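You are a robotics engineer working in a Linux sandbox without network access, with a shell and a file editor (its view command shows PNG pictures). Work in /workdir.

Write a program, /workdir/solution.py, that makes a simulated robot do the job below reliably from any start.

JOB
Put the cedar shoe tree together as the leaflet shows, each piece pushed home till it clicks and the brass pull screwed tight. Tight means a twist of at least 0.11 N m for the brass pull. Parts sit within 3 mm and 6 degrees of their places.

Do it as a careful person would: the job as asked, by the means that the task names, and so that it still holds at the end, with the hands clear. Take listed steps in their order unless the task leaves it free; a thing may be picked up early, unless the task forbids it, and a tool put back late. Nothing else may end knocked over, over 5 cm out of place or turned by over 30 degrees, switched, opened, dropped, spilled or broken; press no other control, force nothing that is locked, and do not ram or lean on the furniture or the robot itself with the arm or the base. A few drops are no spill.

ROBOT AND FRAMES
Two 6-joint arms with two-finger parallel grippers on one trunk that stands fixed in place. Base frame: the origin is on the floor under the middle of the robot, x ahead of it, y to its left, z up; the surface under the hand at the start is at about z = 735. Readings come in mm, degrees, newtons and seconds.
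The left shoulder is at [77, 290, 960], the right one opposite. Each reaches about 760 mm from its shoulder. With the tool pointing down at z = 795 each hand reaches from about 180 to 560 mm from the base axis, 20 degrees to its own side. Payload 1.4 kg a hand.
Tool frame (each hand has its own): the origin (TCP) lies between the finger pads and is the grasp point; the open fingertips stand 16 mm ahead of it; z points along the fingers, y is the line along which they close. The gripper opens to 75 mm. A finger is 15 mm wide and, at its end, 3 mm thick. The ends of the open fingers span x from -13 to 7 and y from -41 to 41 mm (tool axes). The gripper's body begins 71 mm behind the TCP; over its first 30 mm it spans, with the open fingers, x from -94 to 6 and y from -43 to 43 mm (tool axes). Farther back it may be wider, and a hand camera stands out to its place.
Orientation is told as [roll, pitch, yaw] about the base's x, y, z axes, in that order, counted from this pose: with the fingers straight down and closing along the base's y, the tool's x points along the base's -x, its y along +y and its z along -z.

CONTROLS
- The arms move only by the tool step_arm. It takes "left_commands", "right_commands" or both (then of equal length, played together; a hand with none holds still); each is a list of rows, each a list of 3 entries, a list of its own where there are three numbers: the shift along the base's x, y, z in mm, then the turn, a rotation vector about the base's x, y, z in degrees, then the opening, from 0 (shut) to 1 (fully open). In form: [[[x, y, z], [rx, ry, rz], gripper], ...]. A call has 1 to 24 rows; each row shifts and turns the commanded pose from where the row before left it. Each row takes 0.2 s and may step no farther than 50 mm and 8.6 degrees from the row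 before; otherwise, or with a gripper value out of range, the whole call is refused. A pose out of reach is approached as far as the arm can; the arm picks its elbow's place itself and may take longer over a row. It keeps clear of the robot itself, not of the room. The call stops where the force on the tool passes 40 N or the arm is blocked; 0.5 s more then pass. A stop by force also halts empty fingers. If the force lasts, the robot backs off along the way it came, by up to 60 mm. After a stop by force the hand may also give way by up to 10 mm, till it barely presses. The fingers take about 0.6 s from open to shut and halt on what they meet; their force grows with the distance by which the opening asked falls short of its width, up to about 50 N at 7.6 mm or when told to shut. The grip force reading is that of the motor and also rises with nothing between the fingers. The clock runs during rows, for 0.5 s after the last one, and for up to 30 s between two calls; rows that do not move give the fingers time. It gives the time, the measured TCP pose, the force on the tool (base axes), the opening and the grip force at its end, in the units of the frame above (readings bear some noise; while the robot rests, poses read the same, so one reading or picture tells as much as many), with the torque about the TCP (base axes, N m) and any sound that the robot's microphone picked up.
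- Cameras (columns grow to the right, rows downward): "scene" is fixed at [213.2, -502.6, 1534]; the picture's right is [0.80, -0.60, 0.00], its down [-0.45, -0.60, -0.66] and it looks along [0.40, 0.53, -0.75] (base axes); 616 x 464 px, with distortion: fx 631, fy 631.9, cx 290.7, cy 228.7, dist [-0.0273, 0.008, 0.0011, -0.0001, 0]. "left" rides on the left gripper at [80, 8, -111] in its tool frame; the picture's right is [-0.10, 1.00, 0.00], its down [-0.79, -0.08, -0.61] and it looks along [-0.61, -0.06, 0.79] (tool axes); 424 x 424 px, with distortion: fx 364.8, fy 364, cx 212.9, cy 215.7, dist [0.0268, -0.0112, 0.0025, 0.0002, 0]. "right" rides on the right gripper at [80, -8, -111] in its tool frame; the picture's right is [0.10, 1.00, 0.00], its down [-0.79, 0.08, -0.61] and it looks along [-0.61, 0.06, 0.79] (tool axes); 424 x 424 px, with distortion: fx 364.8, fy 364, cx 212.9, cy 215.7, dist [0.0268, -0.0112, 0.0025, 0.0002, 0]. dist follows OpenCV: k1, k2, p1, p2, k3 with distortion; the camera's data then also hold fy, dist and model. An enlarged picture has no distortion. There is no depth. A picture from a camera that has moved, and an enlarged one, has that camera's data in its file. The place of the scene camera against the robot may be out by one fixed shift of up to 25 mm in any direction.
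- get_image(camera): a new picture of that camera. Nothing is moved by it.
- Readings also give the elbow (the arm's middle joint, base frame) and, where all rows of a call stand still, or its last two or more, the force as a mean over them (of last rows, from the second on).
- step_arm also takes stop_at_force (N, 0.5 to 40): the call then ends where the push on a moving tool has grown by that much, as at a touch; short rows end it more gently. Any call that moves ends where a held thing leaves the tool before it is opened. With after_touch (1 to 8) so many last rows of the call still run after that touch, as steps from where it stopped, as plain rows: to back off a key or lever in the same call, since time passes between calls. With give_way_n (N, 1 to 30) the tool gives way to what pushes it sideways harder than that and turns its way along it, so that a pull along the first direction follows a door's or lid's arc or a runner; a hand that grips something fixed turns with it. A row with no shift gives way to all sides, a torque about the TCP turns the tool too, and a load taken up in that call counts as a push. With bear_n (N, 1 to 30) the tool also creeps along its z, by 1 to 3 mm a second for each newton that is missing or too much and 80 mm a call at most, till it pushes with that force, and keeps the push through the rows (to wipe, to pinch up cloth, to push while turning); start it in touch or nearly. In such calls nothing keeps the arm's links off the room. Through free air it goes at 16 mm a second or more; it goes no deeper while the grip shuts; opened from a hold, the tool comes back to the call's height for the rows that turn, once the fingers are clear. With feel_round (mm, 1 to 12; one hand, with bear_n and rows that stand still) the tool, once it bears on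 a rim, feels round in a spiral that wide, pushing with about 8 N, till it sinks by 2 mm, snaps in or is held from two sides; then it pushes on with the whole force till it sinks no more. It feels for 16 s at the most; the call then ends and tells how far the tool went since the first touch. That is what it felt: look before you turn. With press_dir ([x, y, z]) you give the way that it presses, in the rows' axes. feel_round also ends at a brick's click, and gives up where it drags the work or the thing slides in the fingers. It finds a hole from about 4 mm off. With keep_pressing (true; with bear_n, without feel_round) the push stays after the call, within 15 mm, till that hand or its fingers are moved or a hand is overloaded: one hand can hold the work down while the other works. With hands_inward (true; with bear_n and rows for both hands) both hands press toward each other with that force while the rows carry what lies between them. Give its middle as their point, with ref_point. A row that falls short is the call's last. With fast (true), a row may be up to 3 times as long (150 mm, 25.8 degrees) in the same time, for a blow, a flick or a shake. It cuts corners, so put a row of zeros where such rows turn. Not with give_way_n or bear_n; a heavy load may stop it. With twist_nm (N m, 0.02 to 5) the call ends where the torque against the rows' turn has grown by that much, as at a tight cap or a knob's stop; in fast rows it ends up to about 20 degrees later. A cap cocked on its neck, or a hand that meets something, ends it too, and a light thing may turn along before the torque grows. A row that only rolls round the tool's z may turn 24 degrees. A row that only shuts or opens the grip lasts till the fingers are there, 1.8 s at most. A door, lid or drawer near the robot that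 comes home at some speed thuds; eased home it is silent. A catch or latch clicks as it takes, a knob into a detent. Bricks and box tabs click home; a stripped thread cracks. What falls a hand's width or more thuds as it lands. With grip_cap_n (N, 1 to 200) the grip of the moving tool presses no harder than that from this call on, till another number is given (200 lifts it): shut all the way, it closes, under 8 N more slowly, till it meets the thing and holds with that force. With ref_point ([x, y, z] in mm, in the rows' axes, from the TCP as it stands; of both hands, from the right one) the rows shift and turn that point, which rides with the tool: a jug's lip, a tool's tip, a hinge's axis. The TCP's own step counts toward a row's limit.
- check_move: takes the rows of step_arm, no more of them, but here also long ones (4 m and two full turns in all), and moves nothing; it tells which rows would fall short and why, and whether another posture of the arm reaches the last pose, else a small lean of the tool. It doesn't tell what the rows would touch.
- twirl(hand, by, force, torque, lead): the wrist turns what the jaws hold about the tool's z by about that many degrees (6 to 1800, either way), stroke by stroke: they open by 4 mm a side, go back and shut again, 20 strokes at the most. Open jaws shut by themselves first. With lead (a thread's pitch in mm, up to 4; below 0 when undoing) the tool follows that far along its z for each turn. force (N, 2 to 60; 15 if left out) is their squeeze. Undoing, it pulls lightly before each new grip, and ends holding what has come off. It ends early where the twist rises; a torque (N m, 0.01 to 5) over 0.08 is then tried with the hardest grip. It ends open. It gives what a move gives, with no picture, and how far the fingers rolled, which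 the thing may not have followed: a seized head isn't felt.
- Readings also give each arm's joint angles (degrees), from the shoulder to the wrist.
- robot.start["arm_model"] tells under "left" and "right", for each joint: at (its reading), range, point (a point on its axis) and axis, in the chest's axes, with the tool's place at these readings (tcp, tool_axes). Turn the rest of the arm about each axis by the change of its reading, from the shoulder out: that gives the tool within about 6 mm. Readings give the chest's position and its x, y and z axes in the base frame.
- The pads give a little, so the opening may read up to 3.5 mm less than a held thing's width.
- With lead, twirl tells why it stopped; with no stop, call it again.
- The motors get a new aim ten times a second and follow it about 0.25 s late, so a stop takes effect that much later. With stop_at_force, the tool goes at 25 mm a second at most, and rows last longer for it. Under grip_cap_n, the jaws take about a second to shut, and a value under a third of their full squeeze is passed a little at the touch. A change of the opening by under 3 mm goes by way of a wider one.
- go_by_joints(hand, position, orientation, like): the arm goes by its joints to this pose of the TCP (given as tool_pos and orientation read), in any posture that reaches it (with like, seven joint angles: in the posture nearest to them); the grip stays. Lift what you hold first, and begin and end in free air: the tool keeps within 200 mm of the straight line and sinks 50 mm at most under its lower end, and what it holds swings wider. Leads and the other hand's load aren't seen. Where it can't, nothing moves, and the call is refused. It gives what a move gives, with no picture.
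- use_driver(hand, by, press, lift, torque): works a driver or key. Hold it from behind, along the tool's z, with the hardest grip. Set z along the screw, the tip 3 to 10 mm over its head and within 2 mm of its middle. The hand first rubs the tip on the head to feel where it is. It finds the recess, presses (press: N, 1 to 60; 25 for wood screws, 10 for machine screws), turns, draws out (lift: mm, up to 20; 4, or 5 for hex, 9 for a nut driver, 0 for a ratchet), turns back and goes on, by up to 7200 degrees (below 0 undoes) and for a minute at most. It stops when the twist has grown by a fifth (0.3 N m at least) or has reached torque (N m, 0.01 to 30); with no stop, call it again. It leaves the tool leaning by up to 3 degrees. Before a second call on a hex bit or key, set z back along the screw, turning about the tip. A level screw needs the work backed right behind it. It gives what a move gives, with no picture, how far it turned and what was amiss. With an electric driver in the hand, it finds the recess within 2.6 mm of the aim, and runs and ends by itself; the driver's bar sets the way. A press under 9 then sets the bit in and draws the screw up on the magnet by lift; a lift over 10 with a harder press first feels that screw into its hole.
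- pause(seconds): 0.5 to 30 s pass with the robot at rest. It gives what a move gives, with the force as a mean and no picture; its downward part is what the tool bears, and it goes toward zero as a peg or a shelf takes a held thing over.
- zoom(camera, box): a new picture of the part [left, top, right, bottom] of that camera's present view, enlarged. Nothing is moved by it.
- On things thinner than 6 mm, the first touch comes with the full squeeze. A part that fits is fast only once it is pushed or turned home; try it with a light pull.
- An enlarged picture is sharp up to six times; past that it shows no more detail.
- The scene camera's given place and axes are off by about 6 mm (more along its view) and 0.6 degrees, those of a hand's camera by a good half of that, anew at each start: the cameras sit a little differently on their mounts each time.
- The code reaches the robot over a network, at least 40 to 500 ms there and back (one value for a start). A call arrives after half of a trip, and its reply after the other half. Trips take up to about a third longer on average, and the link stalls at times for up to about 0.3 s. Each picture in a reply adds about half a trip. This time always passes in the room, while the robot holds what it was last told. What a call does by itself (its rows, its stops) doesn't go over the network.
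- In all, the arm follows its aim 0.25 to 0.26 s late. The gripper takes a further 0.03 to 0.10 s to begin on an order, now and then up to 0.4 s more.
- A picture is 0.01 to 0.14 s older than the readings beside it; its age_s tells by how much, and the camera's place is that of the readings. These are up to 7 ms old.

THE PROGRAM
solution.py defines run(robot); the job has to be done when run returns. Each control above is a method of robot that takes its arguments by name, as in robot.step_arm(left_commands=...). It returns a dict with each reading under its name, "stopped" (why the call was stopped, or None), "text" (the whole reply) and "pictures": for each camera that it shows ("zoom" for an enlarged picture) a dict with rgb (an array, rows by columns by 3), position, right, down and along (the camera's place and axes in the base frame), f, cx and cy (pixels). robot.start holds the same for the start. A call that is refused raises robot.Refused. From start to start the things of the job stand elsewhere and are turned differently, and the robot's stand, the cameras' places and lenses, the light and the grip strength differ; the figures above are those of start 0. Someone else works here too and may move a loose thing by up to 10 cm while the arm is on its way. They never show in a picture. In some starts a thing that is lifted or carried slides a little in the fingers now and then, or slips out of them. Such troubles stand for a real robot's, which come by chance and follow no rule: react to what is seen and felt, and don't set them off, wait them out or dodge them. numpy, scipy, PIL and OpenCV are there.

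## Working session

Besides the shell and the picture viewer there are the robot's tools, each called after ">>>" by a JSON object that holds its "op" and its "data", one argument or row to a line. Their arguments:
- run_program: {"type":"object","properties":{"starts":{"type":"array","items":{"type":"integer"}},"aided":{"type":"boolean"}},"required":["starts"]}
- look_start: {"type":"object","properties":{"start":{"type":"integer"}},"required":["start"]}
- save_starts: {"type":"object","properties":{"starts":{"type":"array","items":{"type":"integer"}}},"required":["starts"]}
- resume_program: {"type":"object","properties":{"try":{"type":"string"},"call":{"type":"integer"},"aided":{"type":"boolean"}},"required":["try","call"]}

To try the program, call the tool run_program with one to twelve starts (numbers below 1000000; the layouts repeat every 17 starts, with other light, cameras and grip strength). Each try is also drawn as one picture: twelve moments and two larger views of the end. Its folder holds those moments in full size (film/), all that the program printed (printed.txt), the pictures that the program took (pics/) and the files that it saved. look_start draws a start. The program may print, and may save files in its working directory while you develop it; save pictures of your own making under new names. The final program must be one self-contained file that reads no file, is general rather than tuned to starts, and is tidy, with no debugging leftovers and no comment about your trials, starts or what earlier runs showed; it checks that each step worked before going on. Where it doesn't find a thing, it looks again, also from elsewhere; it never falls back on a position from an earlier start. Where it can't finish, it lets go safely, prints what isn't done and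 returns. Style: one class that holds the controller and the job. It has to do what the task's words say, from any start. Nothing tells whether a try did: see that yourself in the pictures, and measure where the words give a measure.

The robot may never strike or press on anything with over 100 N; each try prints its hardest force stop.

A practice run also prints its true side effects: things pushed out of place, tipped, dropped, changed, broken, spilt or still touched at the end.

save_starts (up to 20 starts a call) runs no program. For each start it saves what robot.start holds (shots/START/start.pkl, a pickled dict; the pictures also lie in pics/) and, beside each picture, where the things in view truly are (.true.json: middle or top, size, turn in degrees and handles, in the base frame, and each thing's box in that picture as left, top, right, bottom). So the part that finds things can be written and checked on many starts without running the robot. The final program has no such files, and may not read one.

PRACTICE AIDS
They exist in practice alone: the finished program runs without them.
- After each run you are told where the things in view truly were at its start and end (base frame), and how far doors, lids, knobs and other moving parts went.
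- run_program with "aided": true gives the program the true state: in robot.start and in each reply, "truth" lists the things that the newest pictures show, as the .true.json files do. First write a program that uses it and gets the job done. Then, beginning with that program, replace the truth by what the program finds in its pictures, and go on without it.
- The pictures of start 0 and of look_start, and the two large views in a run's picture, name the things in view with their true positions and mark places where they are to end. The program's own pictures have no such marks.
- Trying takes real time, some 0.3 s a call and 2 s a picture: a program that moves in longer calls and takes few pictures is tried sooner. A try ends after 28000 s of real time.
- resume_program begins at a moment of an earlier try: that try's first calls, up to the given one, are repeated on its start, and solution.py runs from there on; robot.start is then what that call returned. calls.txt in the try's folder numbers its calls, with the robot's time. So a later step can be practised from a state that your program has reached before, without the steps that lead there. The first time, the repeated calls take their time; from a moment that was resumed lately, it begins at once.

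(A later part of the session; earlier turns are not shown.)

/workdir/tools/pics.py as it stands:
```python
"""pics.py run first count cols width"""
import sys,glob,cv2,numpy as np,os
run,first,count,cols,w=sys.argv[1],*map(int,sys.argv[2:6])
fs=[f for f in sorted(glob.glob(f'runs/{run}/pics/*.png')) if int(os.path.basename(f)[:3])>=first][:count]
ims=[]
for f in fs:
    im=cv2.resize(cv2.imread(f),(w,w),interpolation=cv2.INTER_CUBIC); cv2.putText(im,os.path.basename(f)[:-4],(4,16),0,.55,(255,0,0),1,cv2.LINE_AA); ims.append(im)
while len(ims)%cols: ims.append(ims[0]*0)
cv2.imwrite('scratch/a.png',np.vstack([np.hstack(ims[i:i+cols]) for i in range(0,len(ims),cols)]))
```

View /workdir/runs/064_start172/film.png

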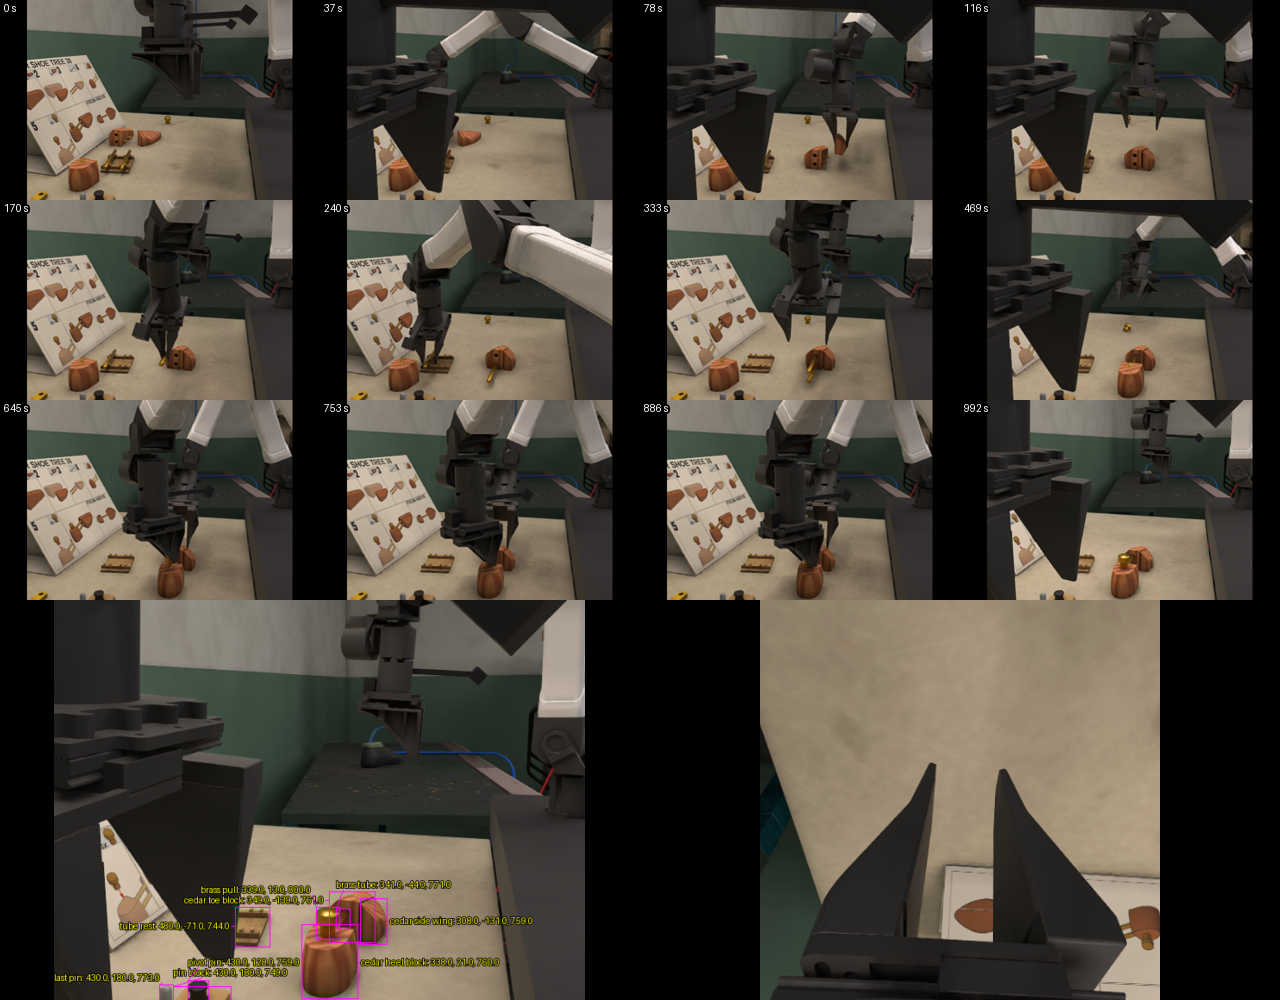

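>>> {"op": "run_program", "data": {
  "starts": [173,174,175,176,177,178,179,180,181,182,183,184],
  "aided": false
}}

```text
start 173: the program ran to its end; ended at 781 s after 404 calls; force stops 0; side effects: none; picture: runs/065_start173/film.png
truly, at the start (base frame, mm): cedar toe block middle [549.0, -49.0, 761.0], turned -168.0 degrees; cedar side wing middle [513.0, -188.0, 759.0], turned -40.0 degrees; brass tube middle [379.0, 108.0, 753.0], turned -154.0 degrees; brass tube middle [415.0, 125.0, 753.0], turned -154.0 degrees; cedar heel block middle [521.0, 112.0, 760.0], turned 4.0 degrees; brass pull middle [392.0, -120.0, 749.0], turned 135.0 degrees; pivot pin middle [430.0, 328.0, 759.0], turned 180.0 degrees; tube rest middle [398.0, 117.0, 744.0], turned -64.0 degrees; last pin middle [430.0, 380.0, 773.0], turned 180.0 degrees; pin block middle [430.0, 380.0, 749.0], turned -90.0 degrees; pivot pin middle [430.0, 432.0, 759.0], turned 180.0 degrees; knurled nut middle [505.0, 375.0, 744.0], turned 180.0 degrees; tie bar middle [567.0, 375.0, 740.0], turned -88.0 degrees; height ring middle [505.0, 435.0, 741.0], turned 180.0 degrees; shoe tree leaflet middle [711.0, -20.0, 868.0], turned -89.0 degrees
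truly, at the end (base frame, mm): cedar toe block middle [322.0, -157.0, 761.0], turned -10.0 degrees; cedar side wing middle [281.0, -146.0, 759.0], turned 11.0 degrees; brass tube middle [320.0, -62.0, 771.0], turned 174.0 degrees; brass tube middle [320.0, -62.0, 749.0], turned 174.0 degrees; cedar heel block middle [323.0, 3.0, 760.0], turned 176.0 degrees; brass pull middle [323.0, -5.0, 800.0], turned 179.0 degrees; last pin middle [430.0, 380.0, 773.0], turned 180.0 degrees; pivot pin middle [430.0, 432.0, 759.0], turned 180.0 degrees; pivot pin middle [430.0, 328.0, 759.0], turned 180.0 degrees; pin block middle [430.0, 380.0, 749.0], turned -90.0 degrees; knurled nut middle [505.0, 375.0, 744.0], turned 180.0 degrees; height ring middle [505.0, 435.0, 741.0], turned 180.0 degrees; tie bar middle [567.0, 375.0, 740.0], turned -88.0 degrees; tube rest middle [377.0, 121.0, 744.0], turned -73.0 degrees
Trouble with the heel block: the heel block has slid in the fingers.
The shoe tree is put together.

start 174: the program ran to its end; ended at 838 s after 414 calls; force stops 0; side effects: none; picture: runs/065_start174/film.png
truly, at the start (base frame, mm): cedar toe block middle [549.0, -99.0, 761.0], turned -168.0 degrees; cedar side wing middle [452.0, -161.0, 759.0], turned -59.0 degrees; brass tube middle [525.0, 75.0, 753.0], turned 173.0 degrees; brass tube middle [565.0, 70.0, 753.0], turned 173.0 degrees; cedar heel block middle [444.0, 153.0, 760.0], turned -12.0 degrees; brass pull middle [631.0, -109.0, 749.0], turned 40.0 degrees; pivot pin middle [430.0, 278.0, 759.0], turned 180.0 degrees; last pin middle [430.0, 330.0, 773.0], turned 180.0 degrees; pin block middle [430.0, 330.0, 749.0], turned -90.0 degrees; pivot pin middle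 [430.0, 382.0, 759.0], turned 180.0 degrees; tube rest middle [545.0, 72.0, 744.0], turned -97.0 degrees; knurled nut middle [505.0, 325.0, 744.0], turned 180.0 degrees; height ring middle [505.0, 385.0, 741.0], turned 180.0 degrees; tie bar middle [567.0, 325.0, 740.0], turned -88.0 degrees
truly, at the end (base frame, mm): cedar toe block middle [346.0, -140.0, 761.0], turned -167.0 degrees; cedar side wing middle [304.0, -134.0, 759.0], turned -168.0 degrees; brass tube middle [333.0, -45.0, 749.0], turned -179.0 degrees; brass tube middle [333.0, -45.0, 771.0], turned 1.0 degrees; cedar heel block middle [328.0, 20.0, 760.0], turned -3.0 degrees; brass pull middle [329.0, 12.0, 800.0], turned 118.0 degrees; pivot pin middle [430.0, 382.0, 759.0], turned 180.0 degrees; pin block middle [430.0, 330.0, 749.0], turned -90.0 degrees; height ring middle [505.0, 385.0, 741.0], turned 180.0 degrees; knurled nut middle [505.0, 325.0, 744.0], turned 180.0 degrees; tie bar middle [567.0, 325.0, 740.0], turned -88.0 degrees
Trouble with the side wing: the toe block has slid in the fingers.
The shoe tree is put together.

start 175: the program ran to its end; ended at 776 s after 372 calls; force stops 0; side effects: none; picture: runs/065_start175/film.png
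truly, at the start (base frame, mm): cedar toe block middle [549.0, -149.0, 761.0], turned -168.0 degrees; cedar side wing middle [474.0, -129.0, 759.0], turned -44.0 degrees; brass tube middle [373.0, -9.0, 753.0], turned -147.0 degrees; brass tube middle [407.0, 13.0, 753.0], turned -147.0 degrees; cedar heel block middle [516.0, 119.0, 760.0], turned 22.0 degrees; brass pull middle [450.0, -330.0, 749.0], turned -148.0 degrees; pivot pin middle [430.0, 228.0, 759.0], turned 180.0 degrees; tube rest middle [391.0, 3.0, 744.0], turned -57.0 degrees; last pin middle [430.0, 280.0, 773.0], turned 180.0 degrees; pin block middle [430.0, 280.0, 749.0], turned -90.0 degrees; pivot pin middle [430.0, 332.0, 759.0], turned 180.0 degrees; height ring middle [505.0, 335.0, 741.0], turned 180.0 degrees; tie bar middle [567.0, 275.0, 740.0], turned -88.0 degrees
truly, at the end (base frame, mm): cedar toe block middle [312.0, 123.0, 761.0], turned -170.0 degrees; cedar side wing middle [271.0, 129.0, 759.0], turned -163.0 degrees; brass tube middle [298.0, 218.0, 771.0], turned -178.0 degrees; brass tube middle [298.0, 218.0, 749.0], turned -178.0 degrees; cedar heel block middle [293.0, 282.0, 760.0], turned -3.0 degrees; brass pull middle [294.0, 275.0, 800.0], turned -112.0 degrees; pivot pin middle [430.0, 332.0, 759.0], turned 180.0 degrees; last pin middle [430.0, 280.0, 773.0], turned 180.0 degrees; pin block middle [430.0, 280.0, 749.0], turned -90.0 degrees; pivot pin middle [430.0, 228.0, 759.0], turned 180.0 degrees; height ring middle [505.0, 335.0, 741.0], turned 180.0 degrees; knurled nut middle [505.0, 275.0, 744.0], turned 180.0 degrees; tie bar middle [567.0, 275.0, 740.0], turned -88.0 degrees; clamp arm middle [498.0, 646.0, 748.0], turned -93.0 degrees
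The shoe tree is put together.

start 176: the program ran to its end; ended at 765 s after 449 calls; force stops 0; side effects: none; picture: runs/065_start176/film.png
truly, at the start (base frame, mm): cedar toe block middle [499.0, -49.0, 761.0], turned -168.0 degrees; cedar side wing middle [484.0, -184.0, 759.0], turned -12.0 degrees; brass tube middle [361.0, 142.0, 753.0], turned 142.0 degrees; brass tube middle [392.0, 117.0, 753.0], turned 142.0 degrees; cedar heel block middle [517.0, 211.0, 760.0], turned 32.0 degrees; brass pull middle [580.0, 14.0, 749.0], turned 82.0 degrees; pivot pin middle [380.0, 328.0, 759.0], turned 180.0 degrees; last pin middle [380.0, 380.0, 773.0], turned 180.0 degrees; tube rest middle [377.0, 129.0, 744.0], turned -128.0 degrees; pin block middle [380.0, 380.0, 749.0], turned -90.0 degrees; pivot pin middle [380.0, 432.0, 759.0], turned 180.0 degrees; knurled nut middle [455.0, 375.0, 744.0], turned 180.0 degrees; height ring middle [455.0, 435.0, 741.0], turned 180.0 degrees; tie bar middle [517.0, 375.0, 740.0], turned -88.0 degrees
truly, at the end (base frame, mm): cedar toe block middle [318.0, -201.0, 761.0], turned -16.0 degrees; cedar side wing middle [279.0, -186.0, 759.0], turned -45.0 degrees; brass tube middle [325.0, -106.0, 771.0], turned -10.0 degrees; brass tube middle [325.0, -106.0, 749.0], turned 169.0 degrees; cedar heel block middle [334.0, -41.0, 760.0], turned 171.0 degrees; brass pull middle [333.0, -49.0, 800.0], turned 161.0 degrees; last pin middle [380.0, 380.0, 773.0], turned 180.0 degrees; pivot pin middle [380.0, 328.0, 759.0], turned 180.0 degrees; pivot pin middle [380.0, 432.0, 759.0], turned 180.0 degrees; pin block middle [380.0, 380.0, 749.0], turned -90.0 degrees; knurled nut middle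 [455.0, 375.0, 744.0], turned 180.0 degrees; height ring middle [455.0, 435.0, 741.0], turned 180.0 degrees; tie bar middle [517.0, 375.0, 740.0], turned -88.0 degrees; tube rest middle [379.0, 127.0, 744.0], turned -128.0 degrees; clamp arm middle [448.0, 746.0, 748.0], turned -93.0 degrees
The shoe tree is put together.

start 177: the program ran to its end; ended at 673 s after 370 calls; force stops 0; side effects: none; picture: runs/065_start177/film.png
truly, at the start (base frame, mm): cedar toe block middle [599.0, -149.0, 761.0], turned -168.0 degrees; cedar side wing middle [504.0, -201.0, 759.0], turned -12.0 degrees; brass tube middle [398.0, -2.0, 753.0], turned 174.0 degrees; brass tube middle [437.0, -6.0, 753.0], turned 174.0 degrees; cedar heel block middle [488.0, 148.0, 760.0], turned -15.0 degrees; brass pull middle [532.0, -291.0, 749.0], turned -12.0 degrees; tube rest middle [418.0, -4.0, 744.0], turned -96.0 degrees; pivot pin middle [480.0, 228.0, 759.0], turned 180.0 degrees; last pin middle [480.0, 280.0, 773.0], turned 180.0 degrees; pin block middle [480.0, 280.0, 749.0], turned -90.0 degrees; knurled nut middle [555.0, 275.0, 744.0], turned 180.0 degrees
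truly, at the end (base frame, mm): cedar toe block middle [353.0, -135.0, 761.0], turned 179.0 degrees; cedar side wing middle [312.0, -126.0, 759.0], turned 156.0 degrees; brass tube middle [347.0, -40.0, 749.0], turned -3.0 degrees; brass tube middle [347.0, -40.0, 771.0], turned -3.0 degrees; cedar heel block middle [347.0, 25.0, 760.0], turned -8.0 degrees; brass pull middle [347.0, 18.0, 800.0], turned 63.0 degrees; pin block middle [480.0, 280.0, 749.0], turned -90.0 degrees; pivot pin middle [480.0, 228.0, 759.0], turned 180.0 degrees; height ring middle [555.0, 335.0, 741.0], turned 180.0 degrees; knurled nut middle [555.0, 275.0, 744.0], turned 180.0 degrees; tie bar middle [617.0, 275.0, 740.0], turned -88.0 degrees; tube rest middle [418.0, -5.0, 744.0], turned -97.0 degrees
The shoe tree is put together.

start 178: the program ran to its end; ended at 754 s after 406 calls; force stops 0; side effects: none; picture: runs/065_start178/film.png
truly, at the start (base frame, mm): cedar toe block middle [599.0, -249.0, 761.0], turned -168.0 degrees; cedar side wing middle [512.0, -284.0, 759.0], turned -27.0 degrees; brass tube middle [478.0, -103.0, 753.0], turned 163.0 degrees; brass tube middle [517.0, -115.0, 753.0], turned 163.0 degrees; cedar heel block middle [538.0, 35.0, 760.0], turned -14.0 degrees; brass pull middle [515.0, -396.0, 749.0], turned 22.0 degrees; pivot pin middle [480.0, 128.0, 759.0], turned 180.0 degrees; last pin middle [480.0, 180.0, 773.0], turned 180.0 degrees; pin block middle [480.0, 180.0, 749.0], turned -90.0 degrees; pivot pin middle [480.0, 232.0, 759.0], turned 180.0 degrees; tube rest middle [498.0, -109.0, 744.0], turned -107.0 degrees; knurled nut middle [555.0, 175.0, 744.0], turned 180.0 degrees; height ring middle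 [555.0, 235.0, 741.0], turned 180.0 degrees; tie bar middle [617.0, 175.0, 740.0], turned -88.0 degrees
truly, at the end (base frame, mm): cedar toe block middle [339.0, -138.0, 761.0], turned -9.0 degrees; cedar side wing middle [299.0, -128.0, 759.0], turned -11.0 degrees; brass tube middle [337.0, -43.0, 771.0], turned 175.0 degrees; brass tube middle [336.0, -43.0, 749.0], turned -5.0 degrees; cedar heel block middle [339.0, 22.0, 760.0], turned 177.0 degrees; brass pull middle [338.0, 14.0, 800.0], turned 158.0 degrees; pivot pin middle [480.0, 232.0, 759.0], turned 180.0 degrees; last pin middle [480.0, 180.0, 773.0], turned 180.0 degrees; pin block middle [480.0, 180.0, 749.0], turned -90.0 degrees; pivot pin middle [480.0, 128.0, 759.0], turned 180.0 degrees; height ring middle [555.0, 235.0, 741.0], turned 180.0 degrees; tube rest middle [492.0, -111.0, 744.0], turned -107.0 degrees; knurled nut middle [555.0, 175.0, 744.0], turned 180.0 degrees
The shoe tree is put together.

start 179: the program ran to its end; ended at 832 s after 411 calls; force stops 0; side effects: none; picture: runs/065_start179/film.png
truly, at the start (base frame, mm): cedar toe block middle [499.0, -99.0, 761.0], turned -168.0 degrees; cedar side wing middle [434.0, -178.0, 759.0], turned -53.0 degrees; brass tube middle [399.0, 62.0, 753.0], turned 171.0 degrees; brass tube middle [438.0, 56.0, 753.0], turned 171.0 degrees; cedar heel block middle [443.0, 183.0, 760.0], turned 26.0 degrees; brass pull middle [333.0, -120.0, 749.0], turned 51.0 degrees; pivot pin middle [380.0, 278.0, 759.0], turned 180.0 degrees; tube rest middle [419.0, 59.0, 744.0], turned -99.0 degrees; last pin middle [380.0, 330.0, 773.0], turned 180.0 degrees; pin block middle [380.0, 330.0, 749.0], turned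 -90.0 degrees; knurled nut middle [455.0, 325.0, 744.0], turned 180.0 degrees; tie bar middle [517.0, 325.0, 740.0], turned -88.0 degrees
truly, at the end (base frame, mm): cedar toe block middle [325.0, -11.0, 761.0], turned -171.0 degrees; cedar side wing middle [284.0, -3.0, 759.0], turned -177.0 degrees; brass tube middle [317.0, 83.0, 749.0], turned 178.0 degrees; brass tube middle [317.0, 83.0, 771.0], turned -2.0 degrees; cedar heel block middle [315.0, 149.0, 760.0], turned -6.0 degrees; brass pull middle [316.0, 141.0, 800.0], turned 129.0 degrees; pivot pin middle [380.0, 382.0, 759.0], turned 180.0 degrees; last pin middle [380.0, 330.0, 773.0], turned 180.0 degrees; pin block middle [380.0, 330.0, 749.0], turned -90.0 degrees; pivot pin middle [380.0, 278.0, 759.0], turned 180.0 degrees; height ring middle [455.0, 385.0, 741.0], turned 180.0 degrees; knurled nut middle [455.0, 325.0, 744.0], turned 180.0 degrees; tie bar middle [517.0, 325.0, 740.0], turned -88.0 degrees; clamp arm middle [448.0, 696.0, 748.0], turned -93.0 degrees; tube rest middle [418.0, 58.0, 744.0], turned -98.0 degrees
Trouble with the side wing: the side wing does not go onto its pins.
The shoe tree is put together.

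start 180: the program ran to its end; ended at 705 s after 377 calls; force stops 0; side effects: none; picture: runs/065_start180/film.png
truly, at the start (base frame, mm): cedar toe block middle [549.0, -149.0, 761.0], turned -168.0 degrees; cedar side wing middle [430.0, -150.0, 759.0], turned -50.0 degrees; brass tube middle [321.0, -60.0, 753.0], turned -173.0 degrees; brass tube middle [361.0, -55.0, 753.0], turned -173.0 degrees; cedar heel block middle [493.0, 116.0, 760.0], turned -10.0 degrees; brass pull middle [561.0, -300.0, 749.0], turned -40.0 degrees; pivot pin middle [430.0, 228.0, 759.0], turned 180.0 degrees; tube rest middle [341.0, -57.0, 744.0], turned -83.0 degrees; last pin middle [430.0, 280.0, 773.0], turned 180.0 degrees; pin block middle [430.0, 280.0, 749.0], turned -90.0 degrees; knurled nut middle [505.0, 275.0, 744.0], turned 180.0 degrees; height ring middle [505.0, 335.0, 741.0], turned 180.0 degrees; tie bar middle [567.0, 275.0, 740.0], turned -88.0 degrees
truly, at the end (base frame, mm): cedar toe block middle [353.0, 106.0, 761.0], turned -3.0 degrees; cedar side wing middle [312.0, 112.0, 759.0], turned -5.0 degrees; brass tube middle [341.0, 200.0, 771.0], turned -179.0 degrees; brass tube middle [341.0, 200.0, 749.0], turned -179.0 degrees; cedar heel block middle [336.0, 265.0, 760.0], turned -177.0 degrees; brass pull middle [337.0, 258.0, 800.0], turned 88.0 degrees; pivot pin middle [430.0, 332.0, 759.0], turned 180.0 degrees; last pin middle [430.0, 280.0, 773.0], turned 180.0 degrees; pin block middle [430.0, 280.0, 749.0], turned -90.0 degrees; pivot pin middle [430.0, 228.0, 759.0], turned 180.0 degrees; height ring middle [505.0, 335.0, 741.0], turned 180.0 degrees; knurled nut middle [505.0, 275.0, 744.0], turned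 180.0 degrees; tie bar middle [567.0, 275.0, 740.0], turned -88.0 degrees; clamp arm middle [498.0, 646.0, 748.0], turned -93.0 degrees; tube rest middle [336.0, -58.0, 744.0], turned -83.0 degrees
Trouble with the brass pull: the brass pull does not lie as it did.
The shoe tree is put together.

start 181: the program ran to its end; ended at 795 s after 430 calls; force stops 0; side effects: none; picture: runs/065_start181/film.png
truly, at the start (base frame, mm): cedar toe block middle [599.0, -199.0, 761.0], turned -168.0 degrees; cedar side wing middle [493.0, -188.0, 759.0], turned -57.0 degrees; brass tube middle [473.0, -13.0, 753.0], turned 177.0 degrees; brass tube middle [513.0, -15.0, 753.0], turned 177.0 degrees; cedar heel block middle [494.0, 106.0, 760.0], turned 33.0 degrees; brass pull middle [595.0, -86.0, 749.0], turned 34.0 degrees; pivot pin middle [480.0, 282.0, 759.0], turned 180.0 degrees; tube rest middle [493.0, -14.0, 744.0], turned -93.0 degrees; last pin middle [480.0, 230.0, 773.0], turned 180.0 degrees; pin block middle [480.0, 230.0, 749.0], turned -90.0 degrees; clamp arm middle [548.0, 596.0, 748.0], turned -93.0 degrees; pivot pin middle [480.0, 178.0, 759.0], turned 180.0 degrees; height ring middle [555.0, 285.0, 741.0], turned 180.0 degrees; knurled nut middle [555.0, 225.0, 744.0], turned 180.0 degrees; clamp arm middle [548.0, 693.0, 748.0], turned -87.0 degrees
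truly, at the end (base frame, mm): cedar toe block middle [328.0, -132.0, 761.0], turned -168.0 degrees; cedar side wing middle [286.0, -125.0, 759.0], turned -158.0 degrees; brass tube middle [316.0, -37.0, 749.0], turned -180.0 degrees; brass tube middle [316.0, -37.0, 771.0], turned -180.0 degrees; cedar heel block middle [311.0, 28.0, 760.0], turned -3.0 degrees; brass pull middle [312.0, 20.0, 800.0], turned 113.0 degrees; last pin middle [480.0, 230.0, 773.0], turned 180.0 degrees; pin block middle [480.0, 230.0, 749.0], turned -90.0 degrees; pivot pin middle [480.0, 178.0, 759.0], turned 180.0 degrees; height ring middle [555.0, 285.0, 741.0], turned 180.0 degrees; knurled nut middle [555.0, 225.0, 744.0], turned 180.0 degrees; tie bar middle [617.0, 225.0, 740.0], turned -88.0 degrees
The shoe tree is put together.

start 182: the program ran to its end; ended at 792 s after 414 calls; force stops 0; side effects: none; picture: runs/065_start182/film.png
truly, at the start (base frame, mm): cedar toe block middle [549.0, -149.0, 761.0], turned -168.0 degrees; cedar side wing middle [492.0, -238.0, 759.0], turned -47.0 degrees; brass tube middle [498.0, 22.0, 753.0], turned -149.0 degrees; brass tube middle [532.0, 42.0, 753.0], turned -149.0 degrees; cedar heel block middle [558.0, 143.0, 760.0], turned 27.0 degrees; brass pull middle [393.0, -201.0, 749.0], turned -79.0 degrees; pivot pin middle [430.0, 228.0, 759.0], turned 180.0 degrees; last pin middle [430.0, 280.0, 773.0], turned 180.0 degrees; pin block middle [430.0, 280.0, 749.0], turned -90.0 degrees; pivot pin middle [430.0, 332.0, 759.0], turned 180.0 degrees; tube rest middle [515.0, 32.0, 744.0], turned -59.0 degrees; height ring middle [505.0, 335.0, 741.0], turned 180.0 degrees; tie bar middle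 [567.0, 275.0, 740.0], turned -88.0 degrees
truly, at the end (base frame, mm): cedar toe block middle [327.0, -138.0, 761.0], turned -169.0 degrees; cedar side wing middle [286.0, -131.0, 759.0], turned -163.0 degrees; brass tube middle [316.0, -43.0, 749.0], turned -180.0 degrees; brass tube middle [316.0, -43.0, 771.0], turned -180.0 degrees; cedar heel block middle [312.0, 22.0, 760.0], turned -4.0 degrees; brass pull middle [312.0, 14.0, 800.0], turned -30.0 degrees; last pin middle [430.0, 280.0, 773.0], turned 180.0 degrees; pin block middle [430.0, 280.0, 749.0], turned -90.0 degrees; pivot pin middle [430.0, 228.0, 759.0], turned 180.0 degrees; knurled nut middle [505.0, 275.0, 744.0], turned 180.0 degrees; tie bar middle [567.0, 275.0, 740.0], turned -88.0 degrees
Trouble with the side wing: the toe block has slid in the fingers.
The shoe tree is put together.

start 183: the program ran to its end; ended at 733 s after 363 calls; force stops 0; side effects: none; picture: runs/065_start183/film.png
truly, at the start (base frame, mm): cedar toe block middle [549.0, -199.0, 761.0], turned -168.0 degrees; cedar side wing middle [462.0, -225.0, 759.0], turned -17.0 degrees; brass tube middle [504.0, -35.0, 753.0], turned -166.0 degrees; brass tube middle [543.0, -26.0, 753.0], turned -166.0 degrees; cedar heel block middle [480.0, 98.0, 760.0], turned 8.0 degrees; brass pull middle [445.0, -105.0, 749.0], turned 64.0 degrees; pivot pin middle [430.0, 178.0, 759.0], turned 180.0 degrees; last pin middle [430.0, 230.0, 773.0], turned 180.0 degrees; tube rest middle [524.0, -31.0, 744.0], turned -76.0 degrees; pin block middle [430.0, 230.0, 749.0], turned -90.0 degrees; pivot pin middle [430.0, 282.0, 759.0], turned 180.0 degrees; knurled nut middle [505.0, 225.0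, 744.0], turned 180.0 degrees; height ring middle [505.0, 285.0, 741.0], turned 180.0 degrees; shoe tree leaflet middle [735.0, -117.0, 868.0], turned -93.0 degrees; tie bar middle [567.0, 225.0, 740.0], turned -88.0 degrees
truly, at the end (base frame, mm): cedar toe block middle [334.0, -137.0, 761.0], turned -177.0 degrees; cedar side wing middle [293.0, -128.0, 759.0], turned -173.0 degrees; brass tube middle [327.0, -42.0, 771.0], turned -2.0 degrees; brass tube middle [327.0, -42.0, 749.0], turned -2.0 degrees; cedar heel block middle [327.0, 23.0, 760.0], turned -6.0 degrees; brass pull middle [327.0, 16.0, 800.0], turned 140.0 degrees; pin block middle [430.0, 230.0, 749.0], turned -90.0 degrees; pivot pin middle [430.0, 178.0, 759.0], turned 180.0 degrees; knurled nut middle [505.0, 225.0, 744.0], turned 180.0 degrees; tie bar middle [567.0, 225.0, 740.0], turned -88.0 degrees
The shoe tree is put together.

start 184: the program ran to its end; ended at 864 s after 388 calls; force stops 0; side effects: none; picture: runs/065_start184/film.png
truly, at the start (base frame, mm): cedar toe block middle [549.0, -99.0, 761.0], turned -168.0 degrees; cedar side wing middle [440.0, -141.0, 759.0], turned -48.0 degrees; brass tube middle [399.0, 17.0, 753.0], turned -158.0 degrees; brass tube middle [436.0, 32.0, 753.0], turned -158.0 degrees; cedar heel block middle [531.0, 190.0, 760.0], turned 25.0 degrees; brass pull middle [514.0, 4.0, 749.0], turned -18.0 degrees; tube rest middle [418.0, 24.0, 744.0], turned -68.0 degrees; pivot pin middle [430.0, 278.0, 759.0], turned 180.0 degrees; pin block middle [430.0, 330.0, 749.0], turned -90.0 degrees; knurled nut middle [505.0, 325.0, 744.0], turned 180.0 degrees; tie bar middle [567.0, 325.0, 740.0], turned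 -88.0 degrees; height ring middle [505.0, 385.0, 741.0], turned 180.0 degrees
truly, at the end (base frame, mm): cedar toe block middle [315.0, -136.0, 761.0], turned -172.0 degrees; cedar side wing middle [273.0, -128.0, 759.0], turned 171.0 degrees; brass tube middle [306.0, -41.0, 749.0], turned -1.0 degrees; brass tube middle [306.0, -41.0, 771.0], turned -1.0 degrees; cedar heel block middle [304.0, 24.0, 760.0], turned -6.0 degrees; brass pull middle [305.0, 17.0, 800.0], turned 57.0 degrees; pivot pin middle [430.0, 382.0, 759.0], turned 180.0 degrees; last pin middle [430.0, 330.0, 773.0], turned 180.0 degrees; pin block middle [430.0, 330.0, 749.0], turned -90.0 degrees; pivot pin middle [430.0, 278.0, 759.0], turned 180.0 degrees; height ring middle [505.0, 385.0, 741.0], turned 180.0 degrees; knurled nut middle [505.0, 325.0, 744.0], turned 180.0 degrees; tie bar middle [567.0, 325.0, 740.0], turned -88.0 degrees; clamp arm middle [498.0, 696.0, 748.0], turned -93.0 degrees; tube rest middle [422.0, 25.0, 744.0], turned -68.0 degrees
The shoe tree is put together.
```

```bash
cd /workdir && cmp solution.py runs/065_start184/solution.py && echo same_file && cat > scratch/verify.py <<'EOF'
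import numpy as np
# toe, wing, tube, tube, heel, pull: true end positions as reported
E={173:[(322,-157,761),(281,-146,759),(320,-62,771),(320,-62,749),(323,3,760),(323,-5,800)],
174:[(346,-140,761),(304,-134,759),(333,-45,771),(333,-45,749),(328,20,760),(329,12,800)],
175:[(312,123,761),(271,129,759),(298,218,771),(298,218,749),(293,282,760),(294,275,800)],
176:[(318,-201,761),(279,-186,759),(325,-106,771),(325,-106,749),(334,-41,760),(333,-49,800)],
177:[(353,-135,761),(312,-126,759),(347,-40,771),(347,-40,749),(347,25,760),(347,18,800)],
178:[(339,-138,761),(299,-128,759),(337,-43,771),(336,-43,749),(339,22,760),(338,14,800)],
179:[(325,-11,761),(284,-3,759),(317,83,771),(317,83,749),(315,149,760),(316,141,800)],
180:[(353,106,761),(312,112,759),(341,200,771),(341,200,749),(336,265,760),(337,258,800)],
181:[(328,-132,761),(286,-125,759),(316,-37,771),(316,-37,749),(311,28,760),(312,20,800)],
182:[(327,-138,761),(286,-131,759),(316,-43,771),(316,-43,749),(312,22,760),(312,14,800)],
183:[(334,-137,761),(293,-128,759),(327,-42,771),(327,-42,749),(327,23,760),(327,16,800)],
184:[(315,-136,761),(273,-128,759),(306,-41,771),(306,-41,749),(304,24,760),(305,17,800)]}
A=[]
for s,P in E.items():
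    P=np.array(P,float); d=P[4,:2]-P[0,:2]; d/=np.linalg.norm(d); R=np.array([[d[0],d[1],0],[-d[1],d[0],0],[0,0,1]])
    A.append((P[1:]-P[0])@R.T)
A=np.array(A); print('mean\n',A.mean(0).round(1)); print('largest deviation',np.abs(A-A.mean(0)).max((0,2)).round(1))
EOF
python scratch/verify.py; python - <<'EOF'
import cv2,numpy as np
ims=[]
for s in range(173,185):
    im=cv2.imread(f'/workdir/runs/065_start{s}/film.png')[600:1000,54:586]; im=cv2.resize(im,(480,360)); cv2.putText(im,str(s),(6,24),0,.8,(255,255,255),2); ims.append(im)
cv2.imwrite('/workdir/scratch/ends.png',np.vstack([np.hstack(ims[i:i+4]) for i in (0,4,8)]))
EOF
ls runs/065_start180/pics | grep png | sed -n '45,70p' | tr '\n' ' '; ls runs/065_start173/film | head -20
awk 'length>100' solution.py | wc -l; grep -c '^class ' solution.py; grep -n -i -E 'truth|aided|pickle|open\(|imwrite|debug|trial|todo' solution.py; grep -n 'print(' solution.py; python - <<'EOF'
import ast,re
src=open('/workdir/solution.py').read(); t=ast.parse(src)
names=[n.name for n in ast.walk(t) if isinstance(n,ast.FunctionDef)]+[x.id for n in t.body if isinstance(n,ast.Assign) for g in n.targets for x in ast.walk(g) if isinstance(x,ast.Name)]
print('unused:',[n for n in names if len(re.findall(r'\b'+n+r'\b',src))<2])
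EOF
```

```text
same_file
mean
 [[ 1.070e+01  4.060e+01 -2.000e+00]
 [ 9.530e+01  2.300e+00  1.000e+01]
 [ 9.530e+01  2.400e+00 -1.200e+01]
 [ 1.604e+02 -0.000e+00 -1.000e+00]
 [ 1.528e+02  1.000e-01  3.900e+01]]
largest deviation [0.8 1.  1.  0.6 0.9]
184_left.png 188_left.png 211_left.png 213_left.png 219_left.png 221_left.png 224_right.png 226_right.png 234_left.png 236_left.png 254_right.png 256_right.png 259_right.png 262_right.png 264_right.png 270_right.png 273_right.png 275_right.png 280_right.png 285_left.png 287_left.png 301_left.png 304_left.png 306_right.png 308_right.png 316_left.png 00_0s.png
01_39s.png
02_63s.png
03_100s.png
04_130s.png
05_185s.png
06_232s.png
07_328s.png
08_413s.png
09_567s.png
10_671s.png
11_781s.png
0
1
1737:                    print(f"Trouble with the {arm.name} hand: {trouble}.")
1752:                print(f"Trouble with the {part.name}: {trouble}.")
1769:            print("Not fitted:", ", ".join(part.name for part, _ in steps) + ".")
1771:            print("The shoe tree is put together.")
unused: ['__init__']
```

View /workdir/scratch/ends.png

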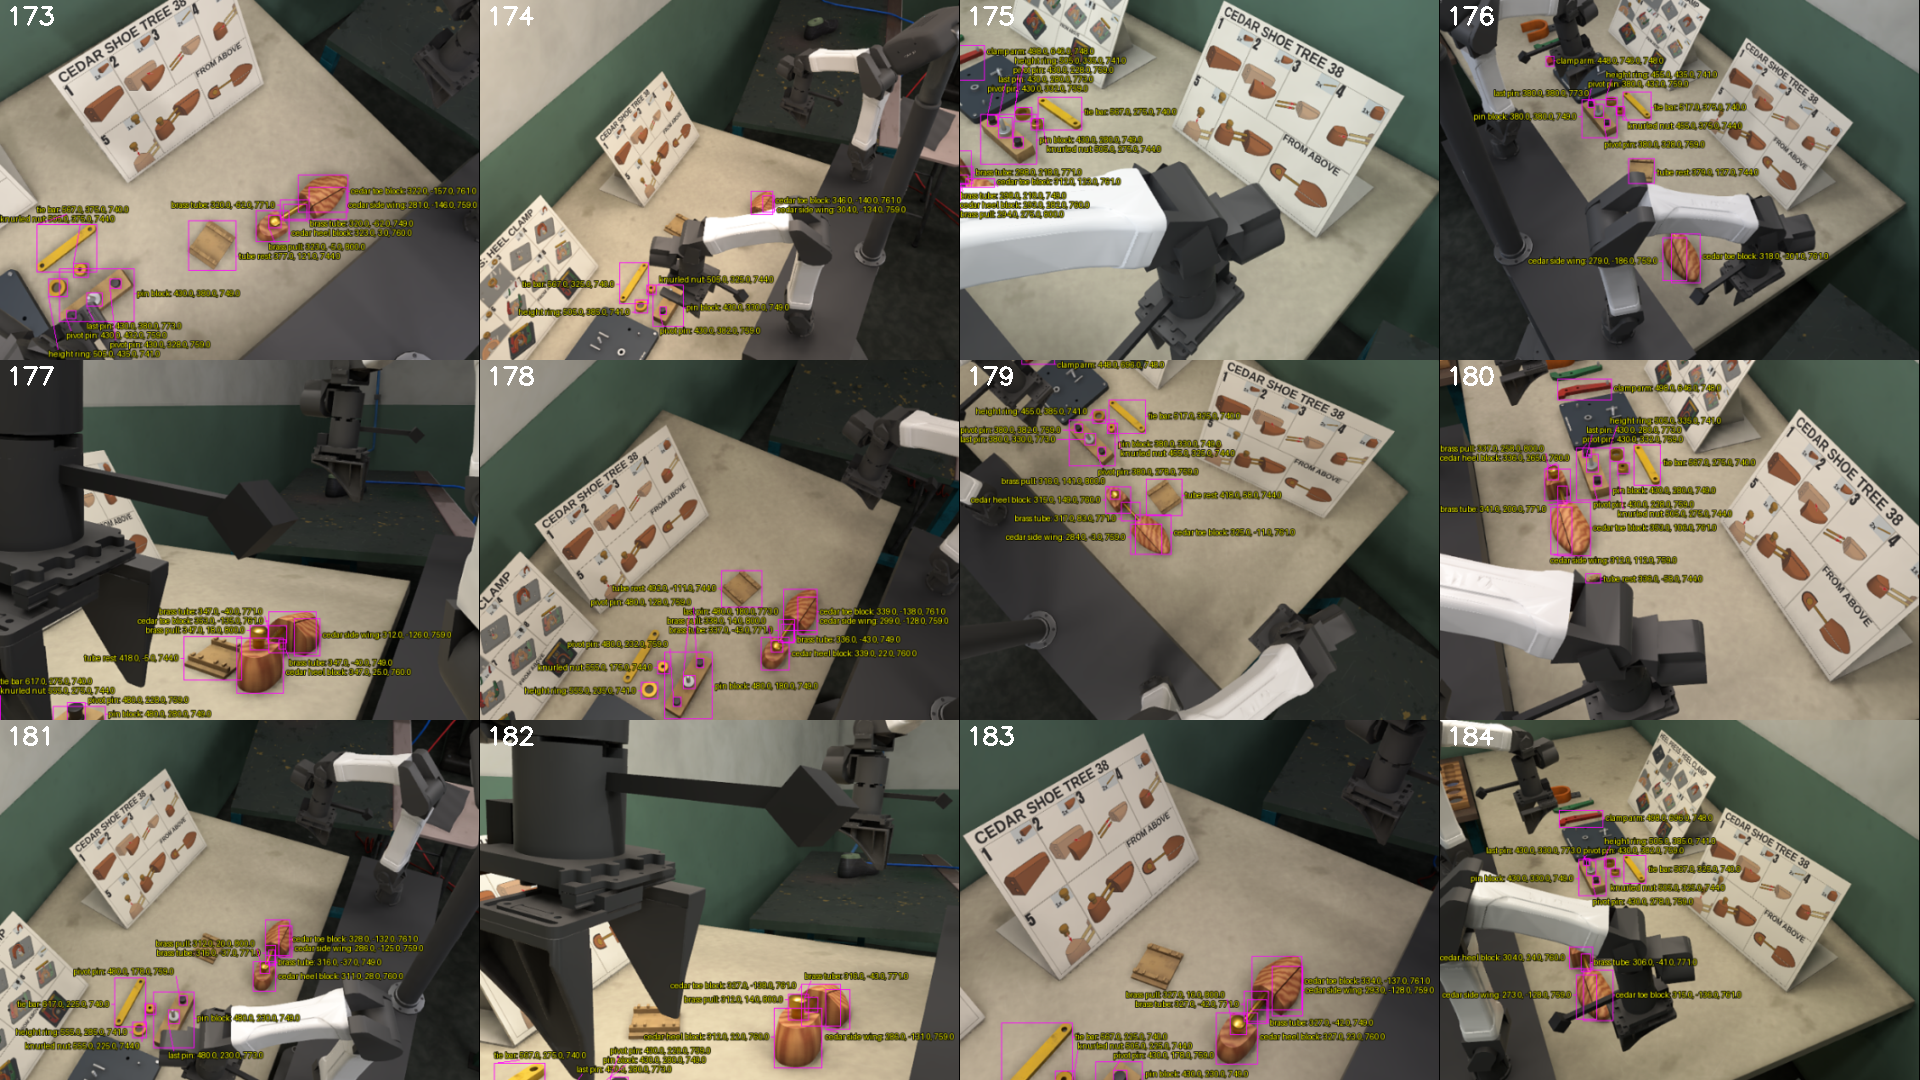

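```bash
cd /workdir && python tools/pics.py 065_start180 254 10 5 300
```

```text
(no output)
```

View /workdir/scratch/a.png

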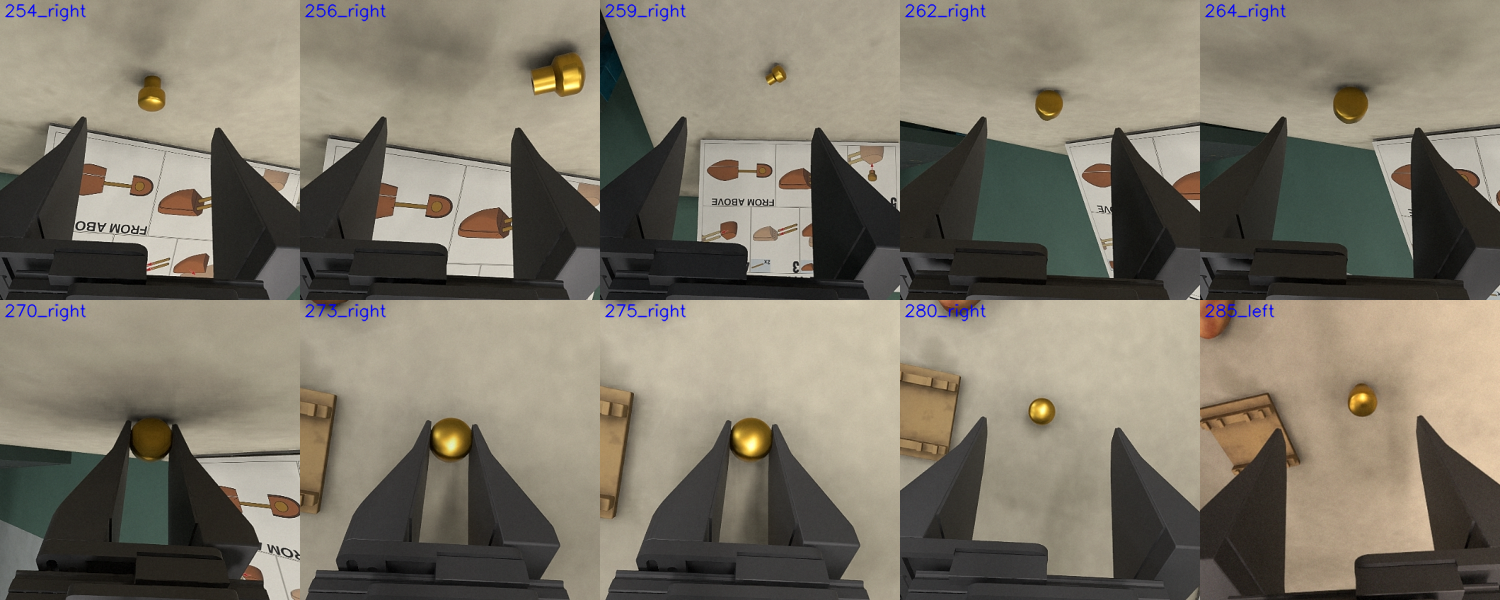

